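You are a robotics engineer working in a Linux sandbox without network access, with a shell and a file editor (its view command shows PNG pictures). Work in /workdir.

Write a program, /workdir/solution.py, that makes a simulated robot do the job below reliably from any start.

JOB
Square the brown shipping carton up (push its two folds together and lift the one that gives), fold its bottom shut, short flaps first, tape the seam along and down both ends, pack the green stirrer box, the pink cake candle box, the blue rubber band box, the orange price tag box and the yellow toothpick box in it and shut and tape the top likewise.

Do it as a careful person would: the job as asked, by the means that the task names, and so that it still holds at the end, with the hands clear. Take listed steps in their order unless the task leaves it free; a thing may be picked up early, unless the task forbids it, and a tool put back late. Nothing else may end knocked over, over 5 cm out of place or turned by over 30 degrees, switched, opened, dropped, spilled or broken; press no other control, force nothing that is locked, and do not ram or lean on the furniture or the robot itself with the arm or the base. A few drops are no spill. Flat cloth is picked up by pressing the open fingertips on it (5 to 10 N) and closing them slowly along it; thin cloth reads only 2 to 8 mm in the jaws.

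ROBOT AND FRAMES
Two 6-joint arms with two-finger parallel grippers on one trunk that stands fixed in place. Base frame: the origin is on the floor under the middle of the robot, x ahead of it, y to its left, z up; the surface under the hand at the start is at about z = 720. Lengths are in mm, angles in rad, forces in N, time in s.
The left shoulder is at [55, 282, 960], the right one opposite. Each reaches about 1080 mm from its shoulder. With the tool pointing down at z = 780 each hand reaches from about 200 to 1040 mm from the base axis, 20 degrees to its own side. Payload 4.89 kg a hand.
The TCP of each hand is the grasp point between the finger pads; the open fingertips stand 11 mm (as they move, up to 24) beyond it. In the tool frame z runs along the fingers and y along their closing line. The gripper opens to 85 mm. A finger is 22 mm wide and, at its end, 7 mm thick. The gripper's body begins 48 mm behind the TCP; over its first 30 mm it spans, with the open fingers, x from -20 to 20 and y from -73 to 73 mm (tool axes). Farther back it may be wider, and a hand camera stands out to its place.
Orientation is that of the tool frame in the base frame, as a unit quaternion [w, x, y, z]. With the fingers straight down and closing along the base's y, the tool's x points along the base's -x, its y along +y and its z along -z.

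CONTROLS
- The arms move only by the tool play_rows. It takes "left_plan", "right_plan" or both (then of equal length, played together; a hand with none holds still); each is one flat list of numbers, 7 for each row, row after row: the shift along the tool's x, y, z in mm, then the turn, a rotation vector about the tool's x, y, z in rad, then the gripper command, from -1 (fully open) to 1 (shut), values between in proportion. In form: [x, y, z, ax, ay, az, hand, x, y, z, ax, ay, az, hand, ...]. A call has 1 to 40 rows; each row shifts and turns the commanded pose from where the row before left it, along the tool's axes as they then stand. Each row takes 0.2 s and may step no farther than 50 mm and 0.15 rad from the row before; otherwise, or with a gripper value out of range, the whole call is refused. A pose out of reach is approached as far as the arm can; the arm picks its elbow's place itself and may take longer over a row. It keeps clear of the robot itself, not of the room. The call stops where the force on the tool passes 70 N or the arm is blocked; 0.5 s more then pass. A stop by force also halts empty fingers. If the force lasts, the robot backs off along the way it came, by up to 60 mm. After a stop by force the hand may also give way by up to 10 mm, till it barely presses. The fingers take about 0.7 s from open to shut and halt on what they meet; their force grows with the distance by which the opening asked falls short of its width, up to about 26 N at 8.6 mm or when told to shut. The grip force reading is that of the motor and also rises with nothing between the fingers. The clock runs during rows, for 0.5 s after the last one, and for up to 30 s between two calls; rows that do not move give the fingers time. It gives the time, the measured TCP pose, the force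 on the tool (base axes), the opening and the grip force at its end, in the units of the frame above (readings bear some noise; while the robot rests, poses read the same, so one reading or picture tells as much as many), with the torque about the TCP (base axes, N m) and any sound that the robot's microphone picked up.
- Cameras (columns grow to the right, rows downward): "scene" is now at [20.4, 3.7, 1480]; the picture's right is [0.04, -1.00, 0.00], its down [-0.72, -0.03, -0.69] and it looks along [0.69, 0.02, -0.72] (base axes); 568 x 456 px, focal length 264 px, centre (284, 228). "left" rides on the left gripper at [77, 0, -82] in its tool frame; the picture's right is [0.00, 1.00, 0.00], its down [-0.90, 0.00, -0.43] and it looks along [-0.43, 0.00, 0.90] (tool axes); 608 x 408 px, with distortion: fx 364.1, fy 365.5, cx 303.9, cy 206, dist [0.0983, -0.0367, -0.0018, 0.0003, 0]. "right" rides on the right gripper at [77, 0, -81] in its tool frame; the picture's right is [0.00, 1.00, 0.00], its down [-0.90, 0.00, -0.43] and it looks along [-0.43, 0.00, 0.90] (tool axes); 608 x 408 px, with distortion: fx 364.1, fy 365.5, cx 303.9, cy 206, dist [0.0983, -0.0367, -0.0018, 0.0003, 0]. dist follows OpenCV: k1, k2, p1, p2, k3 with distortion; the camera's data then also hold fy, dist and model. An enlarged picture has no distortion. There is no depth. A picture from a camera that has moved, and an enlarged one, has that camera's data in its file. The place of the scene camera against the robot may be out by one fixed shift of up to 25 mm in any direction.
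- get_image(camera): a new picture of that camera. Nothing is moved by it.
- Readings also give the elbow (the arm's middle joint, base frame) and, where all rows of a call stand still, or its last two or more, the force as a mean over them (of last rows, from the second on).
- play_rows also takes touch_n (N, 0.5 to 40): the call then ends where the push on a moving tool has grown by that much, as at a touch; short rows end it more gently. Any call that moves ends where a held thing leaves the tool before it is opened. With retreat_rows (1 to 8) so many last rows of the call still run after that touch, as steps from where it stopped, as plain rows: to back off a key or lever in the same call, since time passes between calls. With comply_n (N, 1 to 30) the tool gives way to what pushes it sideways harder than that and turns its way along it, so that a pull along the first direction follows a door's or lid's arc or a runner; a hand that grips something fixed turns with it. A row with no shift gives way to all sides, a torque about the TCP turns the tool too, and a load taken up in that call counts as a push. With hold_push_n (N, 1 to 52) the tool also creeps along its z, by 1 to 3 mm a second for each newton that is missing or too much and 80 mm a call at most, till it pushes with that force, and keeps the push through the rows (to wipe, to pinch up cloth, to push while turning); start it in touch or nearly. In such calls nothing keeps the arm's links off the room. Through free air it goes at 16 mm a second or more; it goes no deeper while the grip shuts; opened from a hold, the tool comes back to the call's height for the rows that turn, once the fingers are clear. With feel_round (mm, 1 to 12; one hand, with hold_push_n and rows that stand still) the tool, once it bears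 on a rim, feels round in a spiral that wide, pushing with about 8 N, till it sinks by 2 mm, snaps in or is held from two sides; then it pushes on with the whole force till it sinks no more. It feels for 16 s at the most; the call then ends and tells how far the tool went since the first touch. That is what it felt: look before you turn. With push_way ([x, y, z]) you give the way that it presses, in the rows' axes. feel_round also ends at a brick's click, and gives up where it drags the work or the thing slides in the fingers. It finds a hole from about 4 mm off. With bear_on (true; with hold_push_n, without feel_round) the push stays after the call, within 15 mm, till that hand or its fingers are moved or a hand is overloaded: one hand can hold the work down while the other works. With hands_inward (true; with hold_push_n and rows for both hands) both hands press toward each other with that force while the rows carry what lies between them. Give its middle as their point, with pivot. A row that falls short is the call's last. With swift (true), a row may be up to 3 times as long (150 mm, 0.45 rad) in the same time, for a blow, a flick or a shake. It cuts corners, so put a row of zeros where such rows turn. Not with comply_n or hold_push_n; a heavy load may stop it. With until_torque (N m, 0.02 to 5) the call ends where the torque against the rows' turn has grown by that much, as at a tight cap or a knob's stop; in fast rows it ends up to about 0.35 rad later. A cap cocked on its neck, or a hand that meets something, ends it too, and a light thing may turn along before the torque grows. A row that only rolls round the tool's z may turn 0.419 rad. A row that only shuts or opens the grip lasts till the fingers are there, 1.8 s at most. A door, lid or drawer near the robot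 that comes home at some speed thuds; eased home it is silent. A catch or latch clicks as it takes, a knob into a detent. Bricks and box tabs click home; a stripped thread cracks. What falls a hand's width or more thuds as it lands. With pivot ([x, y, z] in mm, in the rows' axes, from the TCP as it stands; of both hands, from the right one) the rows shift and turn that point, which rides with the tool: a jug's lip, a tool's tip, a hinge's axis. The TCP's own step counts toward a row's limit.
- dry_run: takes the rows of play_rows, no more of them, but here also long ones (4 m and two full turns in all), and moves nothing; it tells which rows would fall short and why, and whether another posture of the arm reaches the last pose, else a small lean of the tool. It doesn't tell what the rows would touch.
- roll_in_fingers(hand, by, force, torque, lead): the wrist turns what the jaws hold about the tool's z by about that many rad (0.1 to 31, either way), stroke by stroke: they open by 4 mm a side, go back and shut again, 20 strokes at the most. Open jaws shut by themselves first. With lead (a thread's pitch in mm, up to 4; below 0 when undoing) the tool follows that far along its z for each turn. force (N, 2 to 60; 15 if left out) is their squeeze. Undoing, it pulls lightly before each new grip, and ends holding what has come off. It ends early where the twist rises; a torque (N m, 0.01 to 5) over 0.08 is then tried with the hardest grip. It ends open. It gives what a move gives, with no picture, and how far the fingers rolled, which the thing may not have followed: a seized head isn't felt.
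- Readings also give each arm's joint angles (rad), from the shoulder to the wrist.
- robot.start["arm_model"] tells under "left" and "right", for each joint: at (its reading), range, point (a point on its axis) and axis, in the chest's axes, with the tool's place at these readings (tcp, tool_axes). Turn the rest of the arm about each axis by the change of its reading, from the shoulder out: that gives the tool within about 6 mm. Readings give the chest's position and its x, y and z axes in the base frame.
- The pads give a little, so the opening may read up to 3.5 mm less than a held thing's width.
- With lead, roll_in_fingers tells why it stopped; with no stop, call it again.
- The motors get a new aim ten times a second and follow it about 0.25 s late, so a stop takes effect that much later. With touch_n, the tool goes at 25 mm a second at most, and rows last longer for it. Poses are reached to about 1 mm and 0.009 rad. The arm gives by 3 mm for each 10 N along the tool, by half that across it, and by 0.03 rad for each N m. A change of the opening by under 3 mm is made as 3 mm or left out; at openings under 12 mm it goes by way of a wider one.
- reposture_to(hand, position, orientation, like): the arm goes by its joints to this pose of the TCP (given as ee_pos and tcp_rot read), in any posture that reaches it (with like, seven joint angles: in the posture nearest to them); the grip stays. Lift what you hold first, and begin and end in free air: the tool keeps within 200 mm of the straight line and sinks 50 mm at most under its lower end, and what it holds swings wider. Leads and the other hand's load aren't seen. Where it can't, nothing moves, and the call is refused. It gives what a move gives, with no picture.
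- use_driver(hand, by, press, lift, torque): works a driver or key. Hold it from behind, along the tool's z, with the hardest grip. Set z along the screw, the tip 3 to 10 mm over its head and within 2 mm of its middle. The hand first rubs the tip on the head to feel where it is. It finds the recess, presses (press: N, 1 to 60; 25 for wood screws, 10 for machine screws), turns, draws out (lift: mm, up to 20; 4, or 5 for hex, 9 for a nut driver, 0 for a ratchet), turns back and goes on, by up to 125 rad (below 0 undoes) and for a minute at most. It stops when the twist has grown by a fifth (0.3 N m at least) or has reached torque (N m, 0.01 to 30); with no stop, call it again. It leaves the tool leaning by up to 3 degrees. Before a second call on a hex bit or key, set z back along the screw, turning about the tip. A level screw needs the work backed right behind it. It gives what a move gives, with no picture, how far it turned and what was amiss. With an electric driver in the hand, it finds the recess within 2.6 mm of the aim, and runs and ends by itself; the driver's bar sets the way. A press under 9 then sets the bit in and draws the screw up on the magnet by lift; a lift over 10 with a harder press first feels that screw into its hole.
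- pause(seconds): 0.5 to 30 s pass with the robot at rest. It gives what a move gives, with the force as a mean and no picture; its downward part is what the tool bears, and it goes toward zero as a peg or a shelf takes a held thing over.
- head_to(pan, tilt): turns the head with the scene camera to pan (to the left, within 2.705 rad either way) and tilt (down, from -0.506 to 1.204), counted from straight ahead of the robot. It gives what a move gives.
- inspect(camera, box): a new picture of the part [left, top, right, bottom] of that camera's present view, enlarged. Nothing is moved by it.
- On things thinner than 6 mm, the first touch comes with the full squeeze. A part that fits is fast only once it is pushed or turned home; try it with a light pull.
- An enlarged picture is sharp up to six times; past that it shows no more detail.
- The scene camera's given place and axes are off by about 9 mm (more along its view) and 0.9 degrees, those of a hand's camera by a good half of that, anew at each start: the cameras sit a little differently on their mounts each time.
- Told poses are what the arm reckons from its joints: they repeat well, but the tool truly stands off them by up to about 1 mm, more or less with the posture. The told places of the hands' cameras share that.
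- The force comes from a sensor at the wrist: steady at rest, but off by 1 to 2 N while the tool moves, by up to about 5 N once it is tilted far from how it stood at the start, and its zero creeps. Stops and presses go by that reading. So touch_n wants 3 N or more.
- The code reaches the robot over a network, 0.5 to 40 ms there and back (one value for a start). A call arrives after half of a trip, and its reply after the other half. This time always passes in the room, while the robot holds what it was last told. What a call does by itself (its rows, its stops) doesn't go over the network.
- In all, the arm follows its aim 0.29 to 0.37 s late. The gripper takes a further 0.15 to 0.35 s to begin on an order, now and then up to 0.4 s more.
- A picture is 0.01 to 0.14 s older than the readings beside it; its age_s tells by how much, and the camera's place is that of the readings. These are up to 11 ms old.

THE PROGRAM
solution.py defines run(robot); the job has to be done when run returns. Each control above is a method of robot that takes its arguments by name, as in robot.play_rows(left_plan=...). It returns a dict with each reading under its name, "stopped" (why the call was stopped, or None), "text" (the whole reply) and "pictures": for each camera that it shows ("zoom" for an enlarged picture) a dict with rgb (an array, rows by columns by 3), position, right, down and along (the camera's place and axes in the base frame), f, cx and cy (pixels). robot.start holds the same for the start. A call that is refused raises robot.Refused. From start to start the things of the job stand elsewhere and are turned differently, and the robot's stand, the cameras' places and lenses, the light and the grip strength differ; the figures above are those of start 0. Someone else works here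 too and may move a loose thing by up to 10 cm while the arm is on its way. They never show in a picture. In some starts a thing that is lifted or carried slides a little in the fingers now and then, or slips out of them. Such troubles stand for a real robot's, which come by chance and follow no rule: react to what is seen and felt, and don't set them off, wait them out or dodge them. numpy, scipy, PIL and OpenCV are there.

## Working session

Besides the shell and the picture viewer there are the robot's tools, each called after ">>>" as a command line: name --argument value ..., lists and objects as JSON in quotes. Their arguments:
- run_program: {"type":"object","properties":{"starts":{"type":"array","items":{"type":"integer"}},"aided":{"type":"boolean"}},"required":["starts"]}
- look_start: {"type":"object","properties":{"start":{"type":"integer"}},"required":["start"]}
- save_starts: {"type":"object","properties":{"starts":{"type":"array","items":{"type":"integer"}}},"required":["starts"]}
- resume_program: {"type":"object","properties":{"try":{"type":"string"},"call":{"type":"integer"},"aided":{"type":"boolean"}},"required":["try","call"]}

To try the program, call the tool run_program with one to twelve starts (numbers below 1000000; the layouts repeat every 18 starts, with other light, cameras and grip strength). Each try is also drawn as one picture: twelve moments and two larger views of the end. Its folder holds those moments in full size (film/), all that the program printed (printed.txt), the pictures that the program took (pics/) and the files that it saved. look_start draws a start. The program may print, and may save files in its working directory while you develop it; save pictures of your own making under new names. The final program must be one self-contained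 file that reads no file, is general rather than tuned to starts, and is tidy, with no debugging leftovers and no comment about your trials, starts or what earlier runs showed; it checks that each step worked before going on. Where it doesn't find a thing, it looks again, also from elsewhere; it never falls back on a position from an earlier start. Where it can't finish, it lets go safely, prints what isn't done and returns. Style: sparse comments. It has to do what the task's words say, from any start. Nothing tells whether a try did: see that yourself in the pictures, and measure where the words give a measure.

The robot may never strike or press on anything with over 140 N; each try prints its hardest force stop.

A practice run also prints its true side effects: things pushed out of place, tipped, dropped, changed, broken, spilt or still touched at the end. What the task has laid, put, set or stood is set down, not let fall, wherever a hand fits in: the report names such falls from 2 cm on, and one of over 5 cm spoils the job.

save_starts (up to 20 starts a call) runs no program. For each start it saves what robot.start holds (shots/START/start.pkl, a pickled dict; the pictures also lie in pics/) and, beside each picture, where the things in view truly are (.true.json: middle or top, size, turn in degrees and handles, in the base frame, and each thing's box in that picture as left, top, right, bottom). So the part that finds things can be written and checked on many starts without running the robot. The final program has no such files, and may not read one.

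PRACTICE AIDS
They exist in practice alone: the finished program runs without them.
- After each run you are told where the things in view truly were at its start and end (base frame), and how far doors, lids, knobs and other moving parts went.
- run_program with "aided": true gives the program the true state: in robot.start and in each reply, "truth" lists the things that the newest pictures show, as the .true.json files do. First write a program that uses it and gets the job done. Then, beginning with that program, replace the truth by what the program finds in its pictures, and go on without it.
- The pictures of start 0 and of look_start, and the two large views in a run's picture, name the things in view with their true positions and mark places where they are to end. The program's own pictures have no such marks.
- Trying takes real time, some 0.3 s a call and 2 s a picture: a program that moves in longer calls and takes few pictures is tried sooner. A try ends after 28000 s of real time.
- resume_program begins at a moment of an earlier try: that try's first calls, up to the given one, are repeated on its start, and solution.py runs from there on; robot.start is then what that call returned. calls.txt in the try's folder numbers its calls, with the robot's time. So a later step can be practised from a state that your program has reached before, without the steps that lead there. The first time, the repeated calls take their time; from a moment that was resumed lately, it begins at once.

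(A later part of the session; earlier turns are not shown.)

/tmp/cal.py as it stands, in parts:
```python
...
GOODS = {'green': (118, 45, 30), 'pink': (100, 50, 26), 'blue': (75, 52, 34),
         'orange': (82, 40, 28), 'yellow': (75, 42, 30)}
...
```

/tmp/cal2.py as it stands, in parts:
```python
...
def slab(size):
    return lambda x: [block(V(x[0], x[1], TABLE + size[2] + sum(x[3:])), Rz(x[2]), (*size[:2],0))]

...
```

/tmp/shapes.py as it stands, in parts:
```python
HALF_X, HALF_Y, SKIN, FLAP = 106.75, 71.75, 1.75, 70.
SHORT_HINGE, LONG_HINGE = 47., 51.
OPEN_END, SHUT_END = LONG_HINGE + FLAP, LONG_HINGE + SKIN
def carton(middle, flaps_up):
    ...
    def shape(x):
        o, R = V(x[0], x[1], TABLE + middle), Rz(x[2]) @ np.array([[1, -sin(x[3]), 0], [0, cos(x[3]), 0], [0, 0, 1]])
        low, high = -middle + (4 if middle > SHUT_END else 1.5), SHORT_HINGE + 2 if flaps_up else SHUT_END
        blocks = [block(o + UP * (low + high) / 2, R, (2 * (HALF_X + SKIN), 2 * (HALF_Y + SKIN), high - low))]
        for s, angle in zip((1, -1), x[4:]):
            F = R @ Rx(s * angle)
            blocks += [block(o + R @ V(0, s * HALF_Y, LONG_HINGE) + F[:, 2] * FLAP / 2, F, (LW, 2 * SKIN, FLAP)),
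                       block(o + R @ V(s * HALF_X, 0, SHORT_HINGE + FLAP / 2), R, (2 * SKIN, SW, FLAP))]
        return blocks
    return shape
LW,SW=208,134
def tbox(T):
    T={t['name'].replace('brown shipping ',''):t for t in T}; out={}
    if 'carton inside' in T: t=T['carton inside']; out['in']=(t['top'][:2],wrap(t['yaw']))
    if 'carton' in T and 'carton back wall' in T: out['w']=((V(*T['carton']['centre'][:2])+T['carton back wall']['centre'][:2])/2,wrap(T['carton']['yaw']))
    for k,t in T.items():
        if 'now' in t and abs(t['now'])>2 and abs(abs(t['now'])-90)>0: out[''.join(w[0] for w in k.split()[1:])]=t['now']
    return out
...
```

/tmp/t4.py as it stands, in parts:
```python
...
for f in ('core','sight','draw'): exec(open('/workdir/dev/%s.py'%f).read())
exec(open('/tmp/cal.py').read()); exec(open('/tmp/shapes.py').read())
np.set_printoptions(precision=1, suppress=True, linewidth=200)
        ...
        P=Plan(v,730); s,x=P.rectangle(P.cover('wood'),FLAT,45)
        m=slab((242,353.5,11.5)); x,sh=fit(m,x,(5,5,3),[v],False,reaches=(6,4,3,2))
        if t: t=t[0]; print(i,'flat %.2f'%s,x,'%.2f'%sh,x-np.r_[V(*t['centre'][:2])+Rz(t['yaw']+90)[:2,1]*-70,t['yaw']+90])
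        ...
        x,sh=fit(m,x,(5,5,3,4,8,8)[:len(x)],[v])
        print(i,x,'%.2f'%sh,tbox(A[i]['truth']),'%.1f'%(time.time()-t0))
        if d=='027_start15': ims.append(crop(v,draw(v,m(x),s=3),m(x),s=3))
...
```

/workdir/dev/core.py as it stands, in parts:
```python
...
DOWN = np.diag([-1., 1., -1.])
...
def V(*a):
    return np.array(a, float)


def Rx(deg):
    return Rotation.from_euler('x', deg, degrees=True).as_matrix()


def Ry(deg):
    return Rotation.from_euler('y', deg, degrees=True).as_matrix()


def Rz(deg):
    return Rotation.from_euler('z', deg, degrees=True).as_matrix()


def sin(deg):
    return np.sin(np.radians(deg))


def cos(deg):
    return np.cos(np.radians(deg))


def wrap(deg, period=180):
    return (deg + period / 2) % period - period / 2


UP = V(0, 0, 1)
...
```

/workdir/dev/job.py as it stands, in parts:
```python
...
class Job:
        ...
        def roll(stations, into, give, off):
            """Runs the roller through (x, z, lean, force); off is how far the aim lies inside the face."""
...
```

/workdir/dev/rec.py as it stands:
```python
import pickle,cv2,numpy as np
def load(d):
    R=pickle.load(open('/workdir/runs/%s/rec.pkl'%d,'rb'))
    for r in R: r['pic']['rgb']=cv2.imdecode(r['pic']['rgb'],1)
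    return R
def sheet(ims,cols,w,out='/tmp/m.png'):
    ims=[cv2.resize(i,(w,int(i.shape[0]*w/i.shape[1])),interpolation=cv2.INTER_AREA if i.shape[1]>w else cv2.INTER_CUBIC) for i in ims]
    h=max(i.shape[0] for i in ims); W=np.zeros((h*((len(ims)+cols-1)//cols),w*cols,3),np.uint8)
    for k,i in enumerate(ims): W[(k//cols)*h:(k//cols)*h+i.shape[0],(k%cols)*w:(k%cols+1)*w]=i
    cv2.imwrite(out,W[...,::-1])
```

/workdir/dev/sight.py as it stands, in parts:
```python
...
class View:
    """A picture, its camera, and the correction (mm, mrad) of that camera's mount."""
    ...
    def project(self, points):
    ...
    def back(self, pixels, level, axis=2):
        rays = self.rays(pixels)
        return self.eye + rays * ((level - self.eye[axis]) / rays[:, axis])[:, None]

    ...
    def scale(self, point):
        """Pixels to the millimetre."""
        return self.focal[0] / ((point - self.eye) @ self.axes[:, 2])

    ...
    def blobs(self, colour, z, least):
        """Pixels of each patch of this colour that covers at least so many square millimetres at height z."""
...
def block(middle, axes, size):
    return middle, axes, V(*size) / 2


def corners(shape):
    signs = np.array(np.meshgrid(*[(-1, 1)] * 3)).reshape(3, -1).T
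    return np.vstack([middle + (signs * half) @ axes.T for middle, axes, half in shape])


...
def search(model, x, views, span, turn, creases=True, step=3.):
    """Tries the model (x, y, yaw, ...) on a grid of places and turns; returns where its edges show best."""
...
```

View /tmp/m.png

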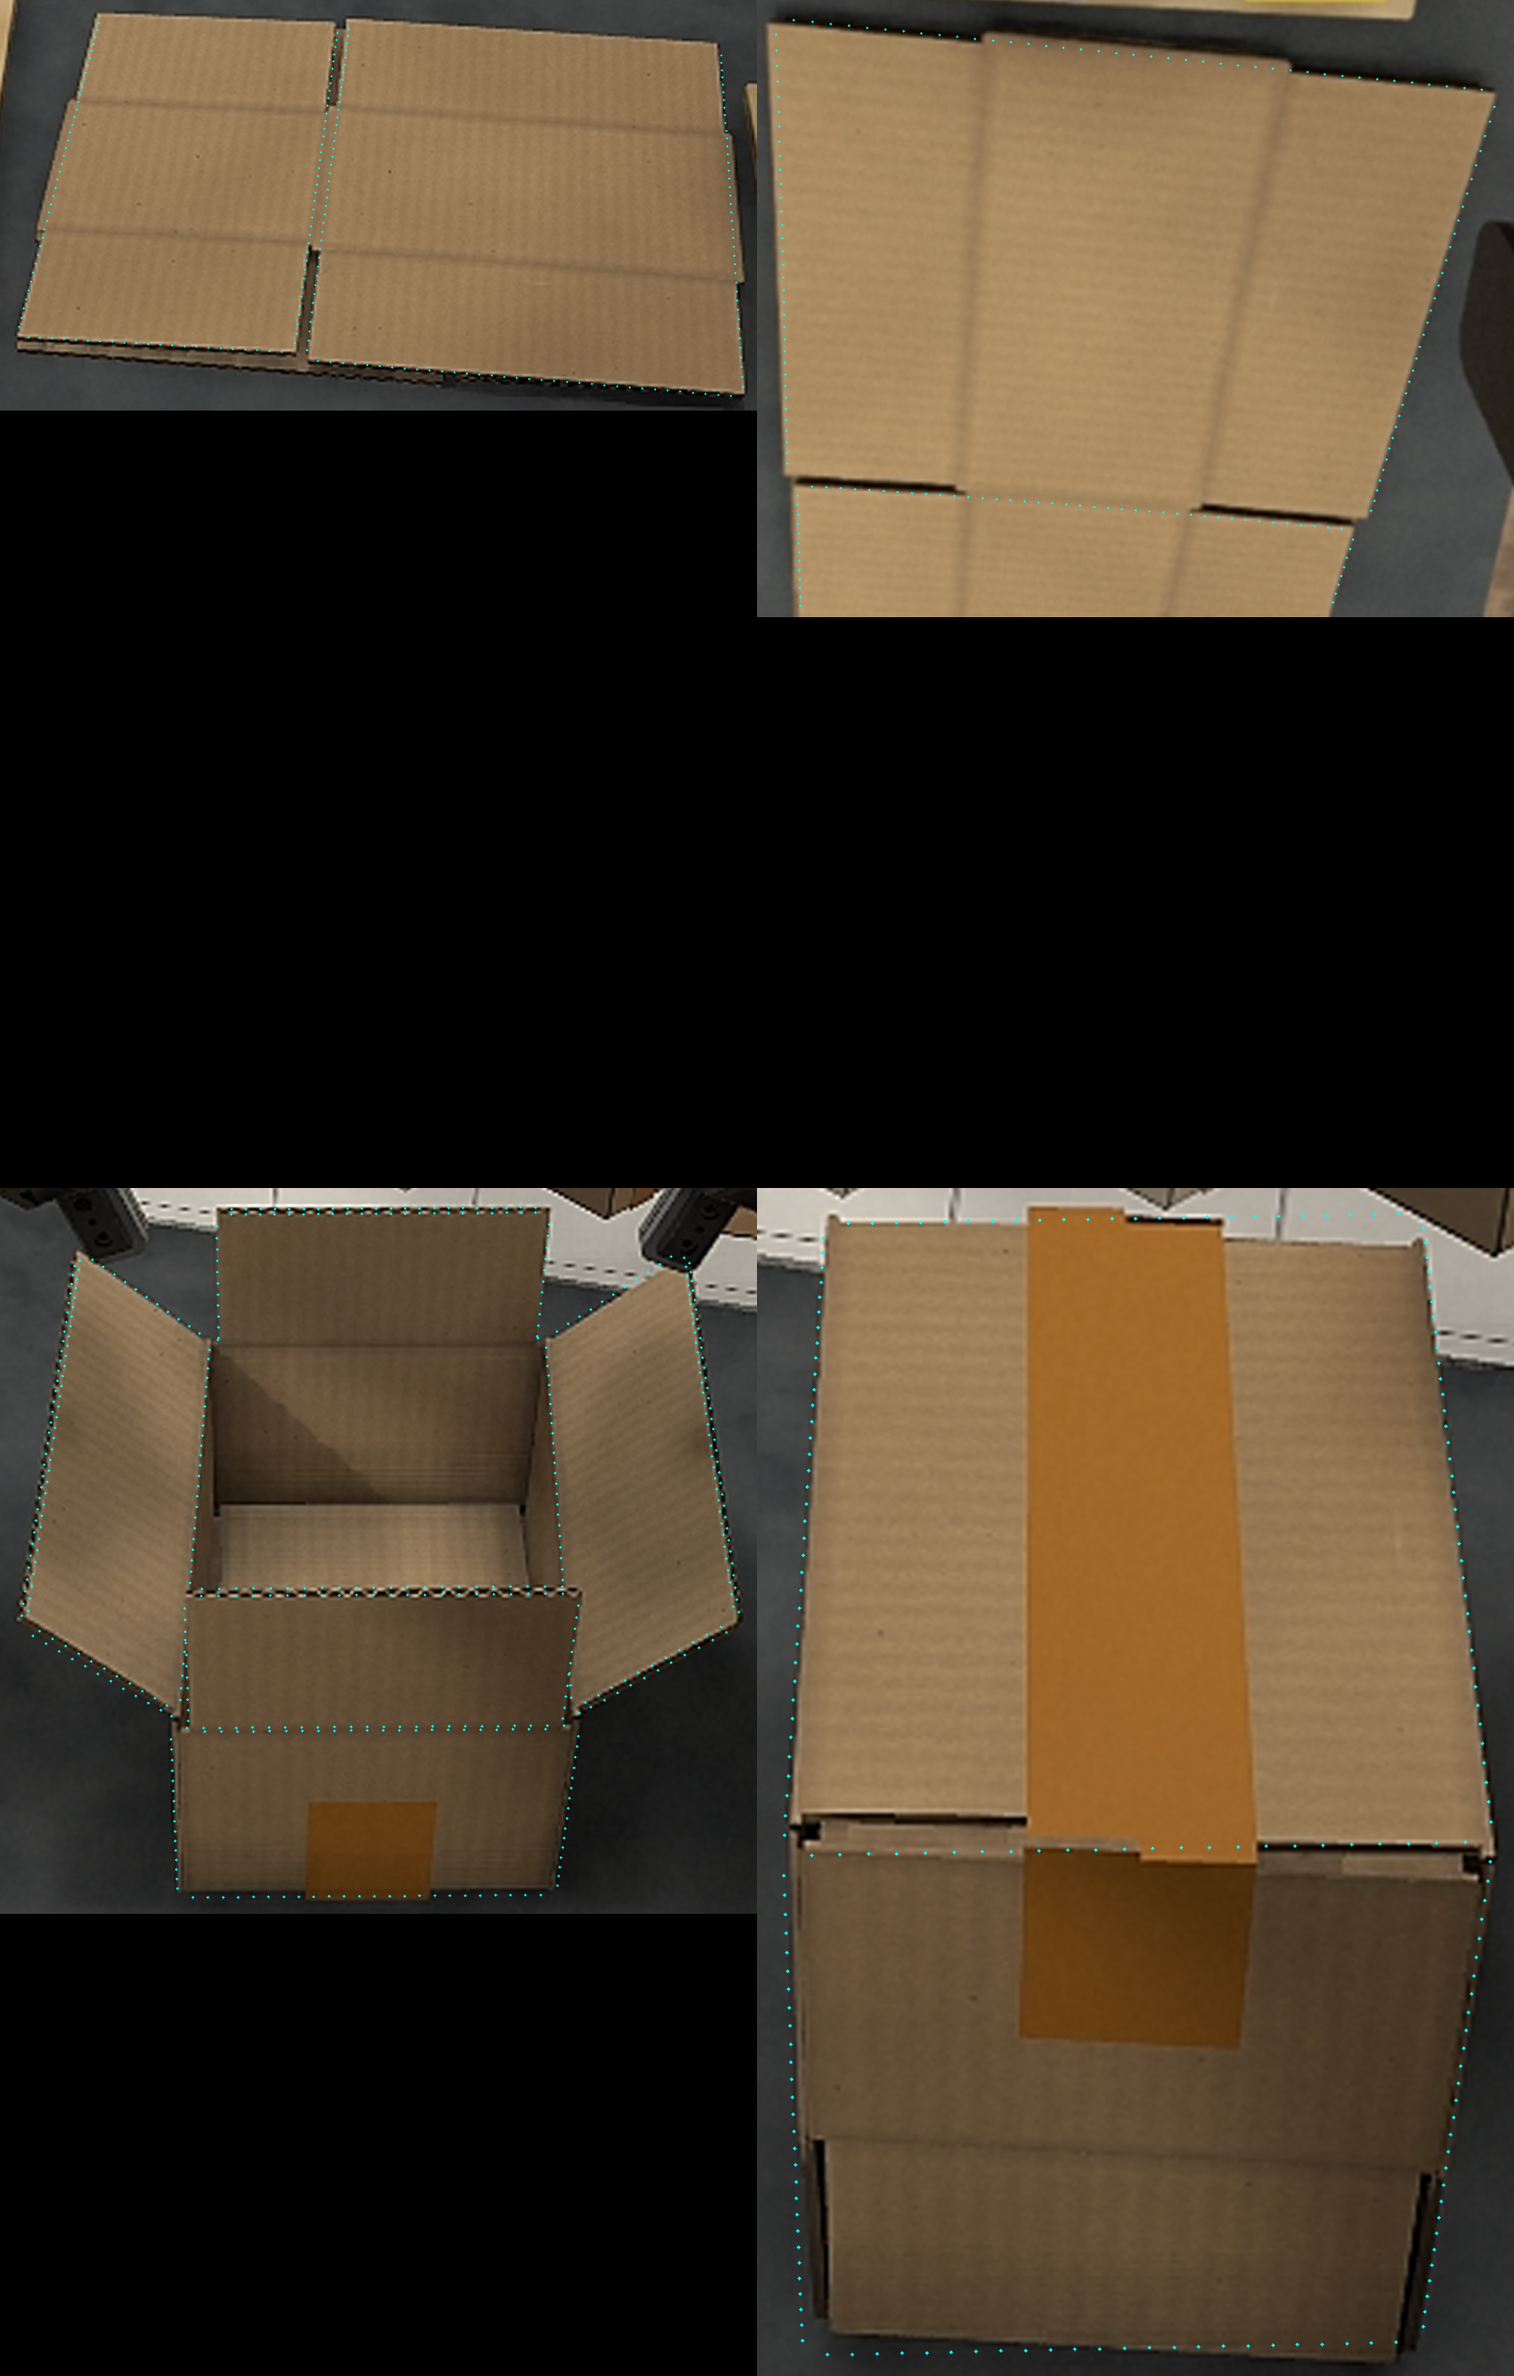

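```bash
cd /workdir; python3 - <<'E'
s=open('/tmp/shapes.py').read()
s=s.replace("low, high = -middle + (4 if middle > SHUT_END else 1.5), SHORT_HINGE + 2 if flaps_up else SHUT_END","low, high = 4 - middle, SHORT_HINGE + SKIN")
s=s.replace("        return blocks\n","        return blocks if flaps_up else blocks + [block(o + UP * LONG_HINGE, R, (LW, 2 * (HALF_Y + SKIN), 2 * SKIN))]\n").replace("LW,SW=208,134","LW,SW=204,134")
open('/tmp/shapes.py','w').write(s)
s=open('/tmp/t4.py').read()
s=s.replace("m=slab((242,353.5,11.5)); x,sh=fit(m,x,(5,5,3),[v],False,reaches=(6,4,3,2))","m=flat_carton; x=search(m,x,[v],12,4); x,sh=fit(m,x,(5,5,3),[v])")
s=s.replace("tbox(A[i]['truth']),","x[:3]-np.r_[tbox(A[i]['truth'])['w']],")
open('/tmp/t4.py','w').write(s)
E
python3 /tmp/t4.py
```

```text
8 flat 0.87 [732.3 -58.9  -5.5] 0.82 [0.6 0.7 0.5]
9 flat 0.62 [643.3 -62.3   2.9] 0.66 [-0.4  0.6 -0.1]
10 flat 0.65 [638.5 -63.1   1.4] 0.61 [ 0.2 -0.2  0.4]
11 flat 0.64 [638.4 -63.2   1.4] 0.65 [ 0.2 -0.2  0.4]
23 [692.4 -51.3   0.1   0.8   0.3  -0.8] 0.69 [ 0.9 -0.3  0.1] 0.8
42 [694.3 -51.8  -1.1  -3.2] 0.76 [ 0.3 -0.3 -0.1] 0.5
45 [692.7 -51.7  -2.2   2.5   1.    0.2] 0.71 [ 1.7 -0.2 -0.2] 0.7
48 [692.5 -51.1  -2.    2.3 -48.2 -48.7] 0.75 [ 1.  -0.1  0. ] 0.7
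59 [685.  -49.3  -3.1   2.2 -48.1 -48.3] 0.74 [ 2.  -0.3 -0.1] 0.8
62 [685.1 -49.5  -3.    2.3 -10.8 -11.1] 0.77 [ 2.1 -0.5  0. ] 0.7
9 flat 0.83 [ 845.1 -168.    -3.5] 0.80 [-0.2  1.  -0.5]
10 flat 0.68 [ 713.5 -159.8   -1.1] 0.70 [ 0.7  1.1 -0.1]
11 flat 0.68 [ 713.5 -159.9   -1.1] 0.70 [ 0.7  1.1 -0.1]
23 [ 739.4 -117.4    0.2   -0.2    0.    -0.8] 0.67 [4.4 0.6 0.2] 0.6
42 [ 743.7 -115.8   -2.    -1.6] 0.74 [ 3.2  0.2 -0. ] 0.5
45 [ 737.1 -117.5   -2.5    1.9    1.2    0.2] 0.67 [4.1 0.5 0.5] 0.6
48 [ 735.8 -117.3   -2.9    1.9  -47.9  -46.9] 0.63 [3.3 0.7 0.1] 0.7
59 [ 734.6 -119.5   -3.4    1.9  -47.4  -46.6] 0.68 [ 2.6  0.5 -0.4] 0.7
62 [ 734.5 -119.5   -3.4    2.2  -10.5  -10.1] 0.71 [ 2.5  0.5 -0.4] 0.7
9 flat 0.83 [ 755.  -165.9   -5.8] 0.81 [0.3 0.7 0.2]
10 flat 0.61 [ 630.3 -164.1   -0.7] 0.63 [ 1.6 -0.1  0.3]
11 flat 0.61 [ 630.4 -164.2   -0.6] 0.65 [ 1.6 -0.2  0.4]
23 [ 690.8 -118.8    0.5    0.1    0.1    0.1] 0.69 [ 1.8 -0.8  0.5] 0.7
42 [ 691.2 -118.6   -0.6   -0.2] 0.68 [ 1.2 -0.6  0.4] 0.5
45 [ 691.8 -118.    -0.3    0.8    0.6    0.5] 0.74 [ 3.8  0.5 -0.3] 0.8
48 [ 690.5 -115.9   -0.2    1.   -49.   -48.4] 0.74 [ 2.5  1.1 -0.2] 0.8
59 [ 685.5 -115.1   -0.4    0.9  -48.   -48.3] 0.74 [2.  0.9 0.6] 0.8
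62 [ 686.4 -115.3   -0.3   -0.   -11.6  -11.7] 0.70 [ 3.4  0.7 -0.3] 0.7
```

```bash
cd /workdir; cat >> /tmp/shapes.py <<'E'
def goods(size):
    """Figures: x, y, yaw, z, pitch, roll."""
    return lambda x: [block(V(x[0], x[1], x[3]), Rz(x[2]) @ Ry(x[4]) @ Rx(x[5]), size)]
def match_patch(view, pixels, size, z):
    """Places a box of this size so that its outline is the patch's; returns the mean miss (mm) and its figures."""
    ways = np.array([[cos(t), sin(t)] for t in range(0, 360, 15)])
    hull = (pixels @ ways.T).max(0) + 0.5
    middle, trials = view.back((pixels.min(0) + pixels.max(0)) / 2, z)[0], []
    for yaw in range(-90, 90, 5):
        x = V(*middle[:2], yaw, z, 0, 0)
        miss = hull - (view.project(corners(goods(size)(x))) @ ways.T).max(0)
        shift = miss @ ways / 12
        x[:2] = view.back(view.project(middle) + shift, z)[0, :2]
        trials.append((abs(miss - ways @ shift).mean() / view.scale(middle), x))
    return min(trials, key=lambda t: t[0])
E
cat > /tmp/t6.py <<'E'
import sys,time; sys.path.insert(0,'/workdir/dev')
from rec import *
for f in ('core','sight','draw'): exec(open('/workdir/dev/%s.py'%f).read())
exec(open('/tmp/cal.py').read()); exec(open('/tmp/shapes.py').read())
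np.set_printoptions(precision=1, suppress=True, linewidth=200)
ims=[]
for d in ('027_start0','027_start4','027_start15'):
    A=load(d); F=pickle.load(open('/tmp/fix.pkl','rb'))[d]; W=lambda i:View(A[i]['pic'],F[A[i]['cam']])
    for i in (49,51,53,55,57):
        n=A[i]['tag']; t=[t for t in A[i]['truth']+A[48]['truth']+A[0]['truth'] if n in t['name']][0]; tr=V(*t['centre'][:2],t['yaw'],t['centre'][2],0,0); size=GOODS[n]
        out=[]
        for v in (W(0),W(i)):
            c=sorted([match_patch(v,p,size,732+size[2]/2) for p in v.blobs(n,750,400)],key=lambda t:t[0])
            e=c[0][1]-tr; e[2]=wrap(e[2]); out.append('%s %s'%(V(*[k[0] for k in c[:3]]),e[:3]))
        x,sh=fit(goods(size),c[0][1],(5,5,5,2,3,1),[W(i),W(48)],reaches=(4,3,2,1.5)); e=x-tr; e[2]=wrap(e[2])
        print(n[:4],*out,'|',e,'%.2f'%sh)
E
python3 /tmp/t6.py
```

```text
gree [2.5] [ 0.5 -0.1 -3. ] [2.3] [-3. -3. -3.] | [-0.9 -0.4  0.2  0.9 -0.  -0.1] 1.00
pink [ 2.3 26.6] [ 1.   0.2 -4. ] [ 3.7 30.8] [-3.5  1.5  1. ] | [-1.6 -0.   0.2  1.8  0.3 -1.5] 0.98
blue [6.3] [13.9 -5.5 26. ] [6.8] [ 5.6 -3.  -9. ] | [ 1.5 -0.5 -2.9 -0.5  1.7 -0.9] 0.68
oran [ 2.3  6.6 11.4] [-2.1 -1.7 -2. ] [1.9] [1.4 0.6 3. ] | [-0.8  0.3  0.7  2.1  0.2  2.1] 0.97
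yell [1.4] [ 1.3 -1.5  0. ] [4.7] [-5.8 -0.2 10. ] | [-5.1  2.3  9.2  2.9  0.5  1.2] 0.45
gree [4.3] [ 0.7 -0.2 -6. ] [3.5] [-1.6 -2.1 -1. ] | [1.1 0.3 0.  0.4 0.3 0.2] 0.91
pink [3.] [ 3.2 -0.2 -2. ] [ 3.3 32.9] [-0.5  1.1 -2. ] | [ 0.9  0.1 -0.2  0.7 -0.1 -1.3] 0.95
blue [7.] [16.7 -7.4 25. ] [7.] [  8.   -3.3 -15. ] | [  8.   -2.4 -11.8  -1.4  -0.3  -1.3] 0.38
oran [ 2.2  6.5 10. ] [-2.2  0.6 -5. ] [0.8] [ 1.2 -0.1  0. ] | [ 0.6  0.2 -0.1  0.6  0.1 -0.8] 0.99
yell [2.6] [ 4.3 -2.9  4. ] [2.9] [-2.4  0.2 -1. ] | [ 0.   1.1  0.1  1.5 -0.2 -0.3] 0.95
gree [0.9] [ 0.6  1.1 -1. ] [2.3] [-1.7 -2.5 -1. ] | [-0.6  0.1 -0.2  2.2 -0.2 -0.4] 0.99
pink [ 2.8 28.1] [ 1.3 -0.3 -2. ] [ 4.4 30.6] [-5.6  2.7 -7. ] | [-1.7  0.  -0.4  0.3 -1.6  2.2] 0.82
blue [6.3] [12.7 -5.7 20. ] [7.4] [  6.2  -2.4 -10. ] | [ 5.7 -0.1 -9.6 -1.4 -2.1 -0.1] 0.41
oran [ 5.8 13.7] [-10.7  -0.6 -20. ] [3.2] [2.7 1.9 5. ] | [ 0.4 -0.2  2.5  0.5  2.1  2.8] 0.82
yell [3.2] [-3.5  2.3 -1. ] [4.9] [-5.6 -0.1  9. ] | [-5.3  3.8  6.3 -1.2  5.6  0.3] 0.56
```

```bash
cd /workdir; cat >> /tmp/shapes.py <<'E'
def rough(view, pixels, z):
    (x, y), (a, b), angle = cv2.minAreaRect(np.float32(view.back(pixels, z)[:, :2]))
    return V(x, y, wrap(angle + 90 * (b > a))), max(a, b), min(a, b)
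E
cat > /tmp/t6.py <<'E'
import sys,time; sys.path.insert(0,'/workdir/dev')
from rec import *
for f in ('core','sight','draw'): exec(open('/workdir/dev/%s.py'%f).read())
exec(open('/tmp/cal.py').read()); exec(open('/tmp/shapes.py').read())
np.set_printoptions(precision=1, suppress=True, linewidth=200)
ims=[]
for d in ('027_start0','027_start4','027_start15'):
    A=load(d); F=pickle.load(open('/tmp/fix.pkl','rb'))[d]; W=lambda i:View(A[i]['pic'],F[A[i]['cam']])
    for i in (49,51,53,55,57):
        n=A[i]['tag']; t=[t for t in A[i]['truth']+A[48]['truth']+A[0]['truth'] if n in t['name']][0]; tr=V(*t['centre'][:2],t['yaw'],t['centre'][2],0,0); size=GOODS[n]
        out=[]; t0=time.time()
        for vs in ([W(0)],[W(i)],[W(i),W(48)]):
            v=vs[0]; c=[]
            for p in v.blobs(n,750,400)[:3]:
                x,a,b=rough(v,p,732+size[2]*.75)
                if not 0.5*size[0]<a<size[0]+45: continue
                m=goods(size); x=search(m,(*x,732+size[2]/2,0,0),vs,16,30,step=2)
                c.append(fit(m,x,(5,5,5,1,3,0.5),vs,reaches=(3,2,1.5)))
            c.sort(key=lambda k:-k[1]); e=c[0][0]-tr; e[2]=wrap(e[2]); out.append('%s %s'%(V(*[k[1]*10 for k in c]),e[:3 if len(vs)==1 else 6]))
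        print(n[:4],*out,'%.1f'%(time.time()-t0))
E
python3 /tmp/t6.py
```

```text
gree [9.8] [ 0.3 -0.1  0.5] [9.9] [-1.7 -0.9  0.5] [10.] [-0.9 -0.4  0.2  0.9 -0.  -0.1] 1.9
pink [9.8] [0.6 0.6 1. ] [10.] [-2.3 -0.8  0.2] [9.2] [-1.4 -0.   0.   1.6  0.3 -0.7] 1.8
blue [9.2] [ 1.3  0.4 -1.1] [10.] [ 0.6  1.  -0.6] [9.9] [ 0.5  0.7 -0.6  0.5  0.9 -1. ] 1.6
oran [8.9 8.3] [1.6 1.1 1.9] [9.5] [-0.5 -0.1  0.7] [9.5] [-0.8  0.3  0.7  2.1 -0.3 -1.9] 1.9
yell [8.6] [ 0.9 -0.1 -0.5] [9.1] [-1.4  1.8  0.9] [9.3] [ 0.   1.1  0.5  0.9 -0.2  0.1] 1.6
gree [9.8] [2.9 0.4 1.3] [9.2] [0.3 0.1 0.5] [9.] [ 1.1  0.4 -0.   0.4  0.2  0.1] 1.7
pink [9.7] [1.5 1.1 1.9] [10.] [ 0.2 -1.3  0. ] [9.3] [ 1.   0.1 -0.2  0.6 -0.1 -0.9] 2.0
blue [8.5] [ 3.2  0.4 -1.8] [10.] [ 2.1  1.4 -1.2] [9.7] [ 2.   1.2 -1.3  0.3  0.8 -0.9] 1.8
oran [9.4 8.4] [1.3 0.5 0.2] [9.8] [ 0.7 -0.2 -0.2] [10.] [ 0.6  0.2 -0.1  0.6  0.1 -0.6] 1.9
yell [9.4] [ 1.3  0.4 -2. ] [9.3] [-1.9  1.9  0.1] [9.1] [-0.2  1.2  0.4  1.5  0.   0.8] 1.6
gree [9.5] [1.9 0.4 0.5] [10.] [-1.4  0.1  0.4] [9.9] [-0.6  0.1 -0.2  2.1 -0.2 -0.3] 1.7
pink [10.] [0.6 0.8 0.3] [10.] [-1.9 -0.6 -0.3] [9.4] [-1.4  0.  -0.4  1.4  0.5 -0.6] 1.9
blue [8.4] [ 1.7  1.1 -1.7] [10.] [ 0.5  2.7 -1.1] [9.7] [ 0.3  2.3 -1.1  0.5  0.5 -1.1] 1.9
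oran [7.7] [-2.1 -0.1  1.2] [9.4] [-0.9 -0.2  0.1] [9.6] [-1.  -0.1  0.2  1.6 -0.4 -1.5] 1.7
yell [9.3] [ 1.3  0.9 -1.9] [9.3] [-2.   2.6  0.4] [9.1] [-0.2  1.9 -0.   1.3 -0.2  0.2] 1.7
```

```bash
cd /workdir; cat > /tmp/t7.py <<'E'
import sys,time; sys.path.insert(0,'/workdir/dev')
from rec import *
for f in ('core','sight','draw'): exec(open('/workdir/dev/%s.py'%f).read())
exec(open('/tmp/cal.py').read()); exec(open('/tmp/shapes.py').read())
np.set_printoptions(precision=1, suppress=True, linewidth=200)
ims=[]
for d,g in (('027_start0',(758,-478,8)),('027_start4',(849,-576,4)),('027_start15',(760,-573,10))):
    A=load(d); F=pickle.load(open('/tmp/fix.pkl','rb'))[d]; W=lambda i:View(A[i]['pic'],F[A[i]['cam']])
    for i in (0,37,77):
        t=[t for t in A[i]['truth'] if 'gun' in t['name']]; gg=(*t[0]['centre'][:2],t[0]['yaw']) if t else g
        v=W(i); loc=lambda p:(p[:2]-gg[:2])@Rz(gg[2])[:2,:2]; out=[]
        for p in v.blobs('red',760,800):
            x,a,b=rough(v,p,749)
            if a>95: out.append('handle %s yaw %.1f %.0fx%.0f'%(loc(x),x[2]-gg[2],a,b))
            else: x,a,b=rough(v,p,776); out.append('hub %s %.0fx%.0f'%(loc(x),a,b))
        print(i,bool(t),*out)
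    for i in (38,78):
        v=W(i); p,R=A[i]['poses']['right']; GA=Ry(-45)@DOWN; G=R@GA.T; ro=p+G@(V(141.5,-49,0)-V(-50,-18,2))
        im=cv2.resize(v.picture['rgb'],None,fx=4,fy=4,interpolation=cv2.INTER_CUBIC)
        for s in (-26,0,26): cv2.circle(im,tuple(int(q) for q in (v.project(ro+G[:,2]*s)+.5)*4),3,(0,255,255),-1)
        u,w=(v.project(ro)*4).astype(int); ims.append(im[max(0,w-420):w+120,max(0,u-200):u+200])
sheet(ims,6,270)
E
python3 /tmp/t7.py; grep -h 'sag\|gun ' runs/027_start{0,4,15}/printed.txt | cut -c1-100
```

```text
0 False handle [-86.6 -14. ] yaw 0.7 151x52 hub [33.4 12.7] 71x70
37 False handle [-86.8 -18.5] yaw 0.6 138x32 hub [37.3 11. ] 73x71
77 False handle [-85.  -9.] yaw -15.0 137x30 hub [ 40.8 -14.1] 72x70
0 False handle [-84.2 -13.1] yaw 0.9 159x55 hub [31.6 12.7] 69x66
37 False handle [-84.5 -17.8] yaw 2.3 138x34 hub [37.9 11.7] 73x73
77 False handle [-79.5 -10.6] yaw -11.4 138x32 hub [44.2 -7.9] 73x71
0 False handle [-86.2  -9.9] yaw 0.4 148x56 hub [31.6 15.3] 69x65
37 False handle [-85.4 -17. ] yaw 0.5 138x32 hub [37.7 12.3] 72x72
77 False handle [-82.6  -8.6] yaw -15.1 138x30 hub [ 41.8 -12.5] 72x71
124 gun at [758, -478, 749] 8
129 gun 22.0 [ 0.5 -1.9  2.5]
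135 gun seen [713.0, -52.0, 1059.0] 91
135 sag 3.1215616553674312
192 gun down [-0.2 -0.9  1.8]
385 gun at [758, -478, 749] 8
390 gun 22.0 [ 1.7 -2.6  0.1]
396 gun seen [692.0, -48.0, 992.0] 91
396 sag 3.0727981245082114
455 gun down [ 0.6 -1.2  2. ]
118 gun at [849.0, -576.0, 749.0] 4.0
124 gun 22.1 [0.1 1.5 0.4]
130 gun seen [761.0, -119.0, 1059.0] 89
130 sag 1.4386437574092035
187 gun down [ 2.4 -0.3  2.5]
381 gun at [849.0, -576.0, 749.0] 4.0
388 gun 23.1 [0.  0.2 0.4]
394 gun seen [742.0, -127.0, 982.0] 87
394 sag -2.1307690009421965
122 gun at [760.0, -573.0, 749.0] 10.0
127 gun 21.8 [-0.8  3.3  2. ]
134 gun seen [713.0, -121.0, 1063.0] 89
134 sag 1.0403100217464183
188 gun down [ 1.6 -0.2 -0.9]
388 gun at [760.0, -573.0, 749.0] 10.0
393 gun 21.8 [-2.   3.8  3.7]
399 gun seen [699.0, -119.0, 990.0] 89
399 sag 0.23215237486447005
456 gun down [ 0.   0.1 -1.9]
```

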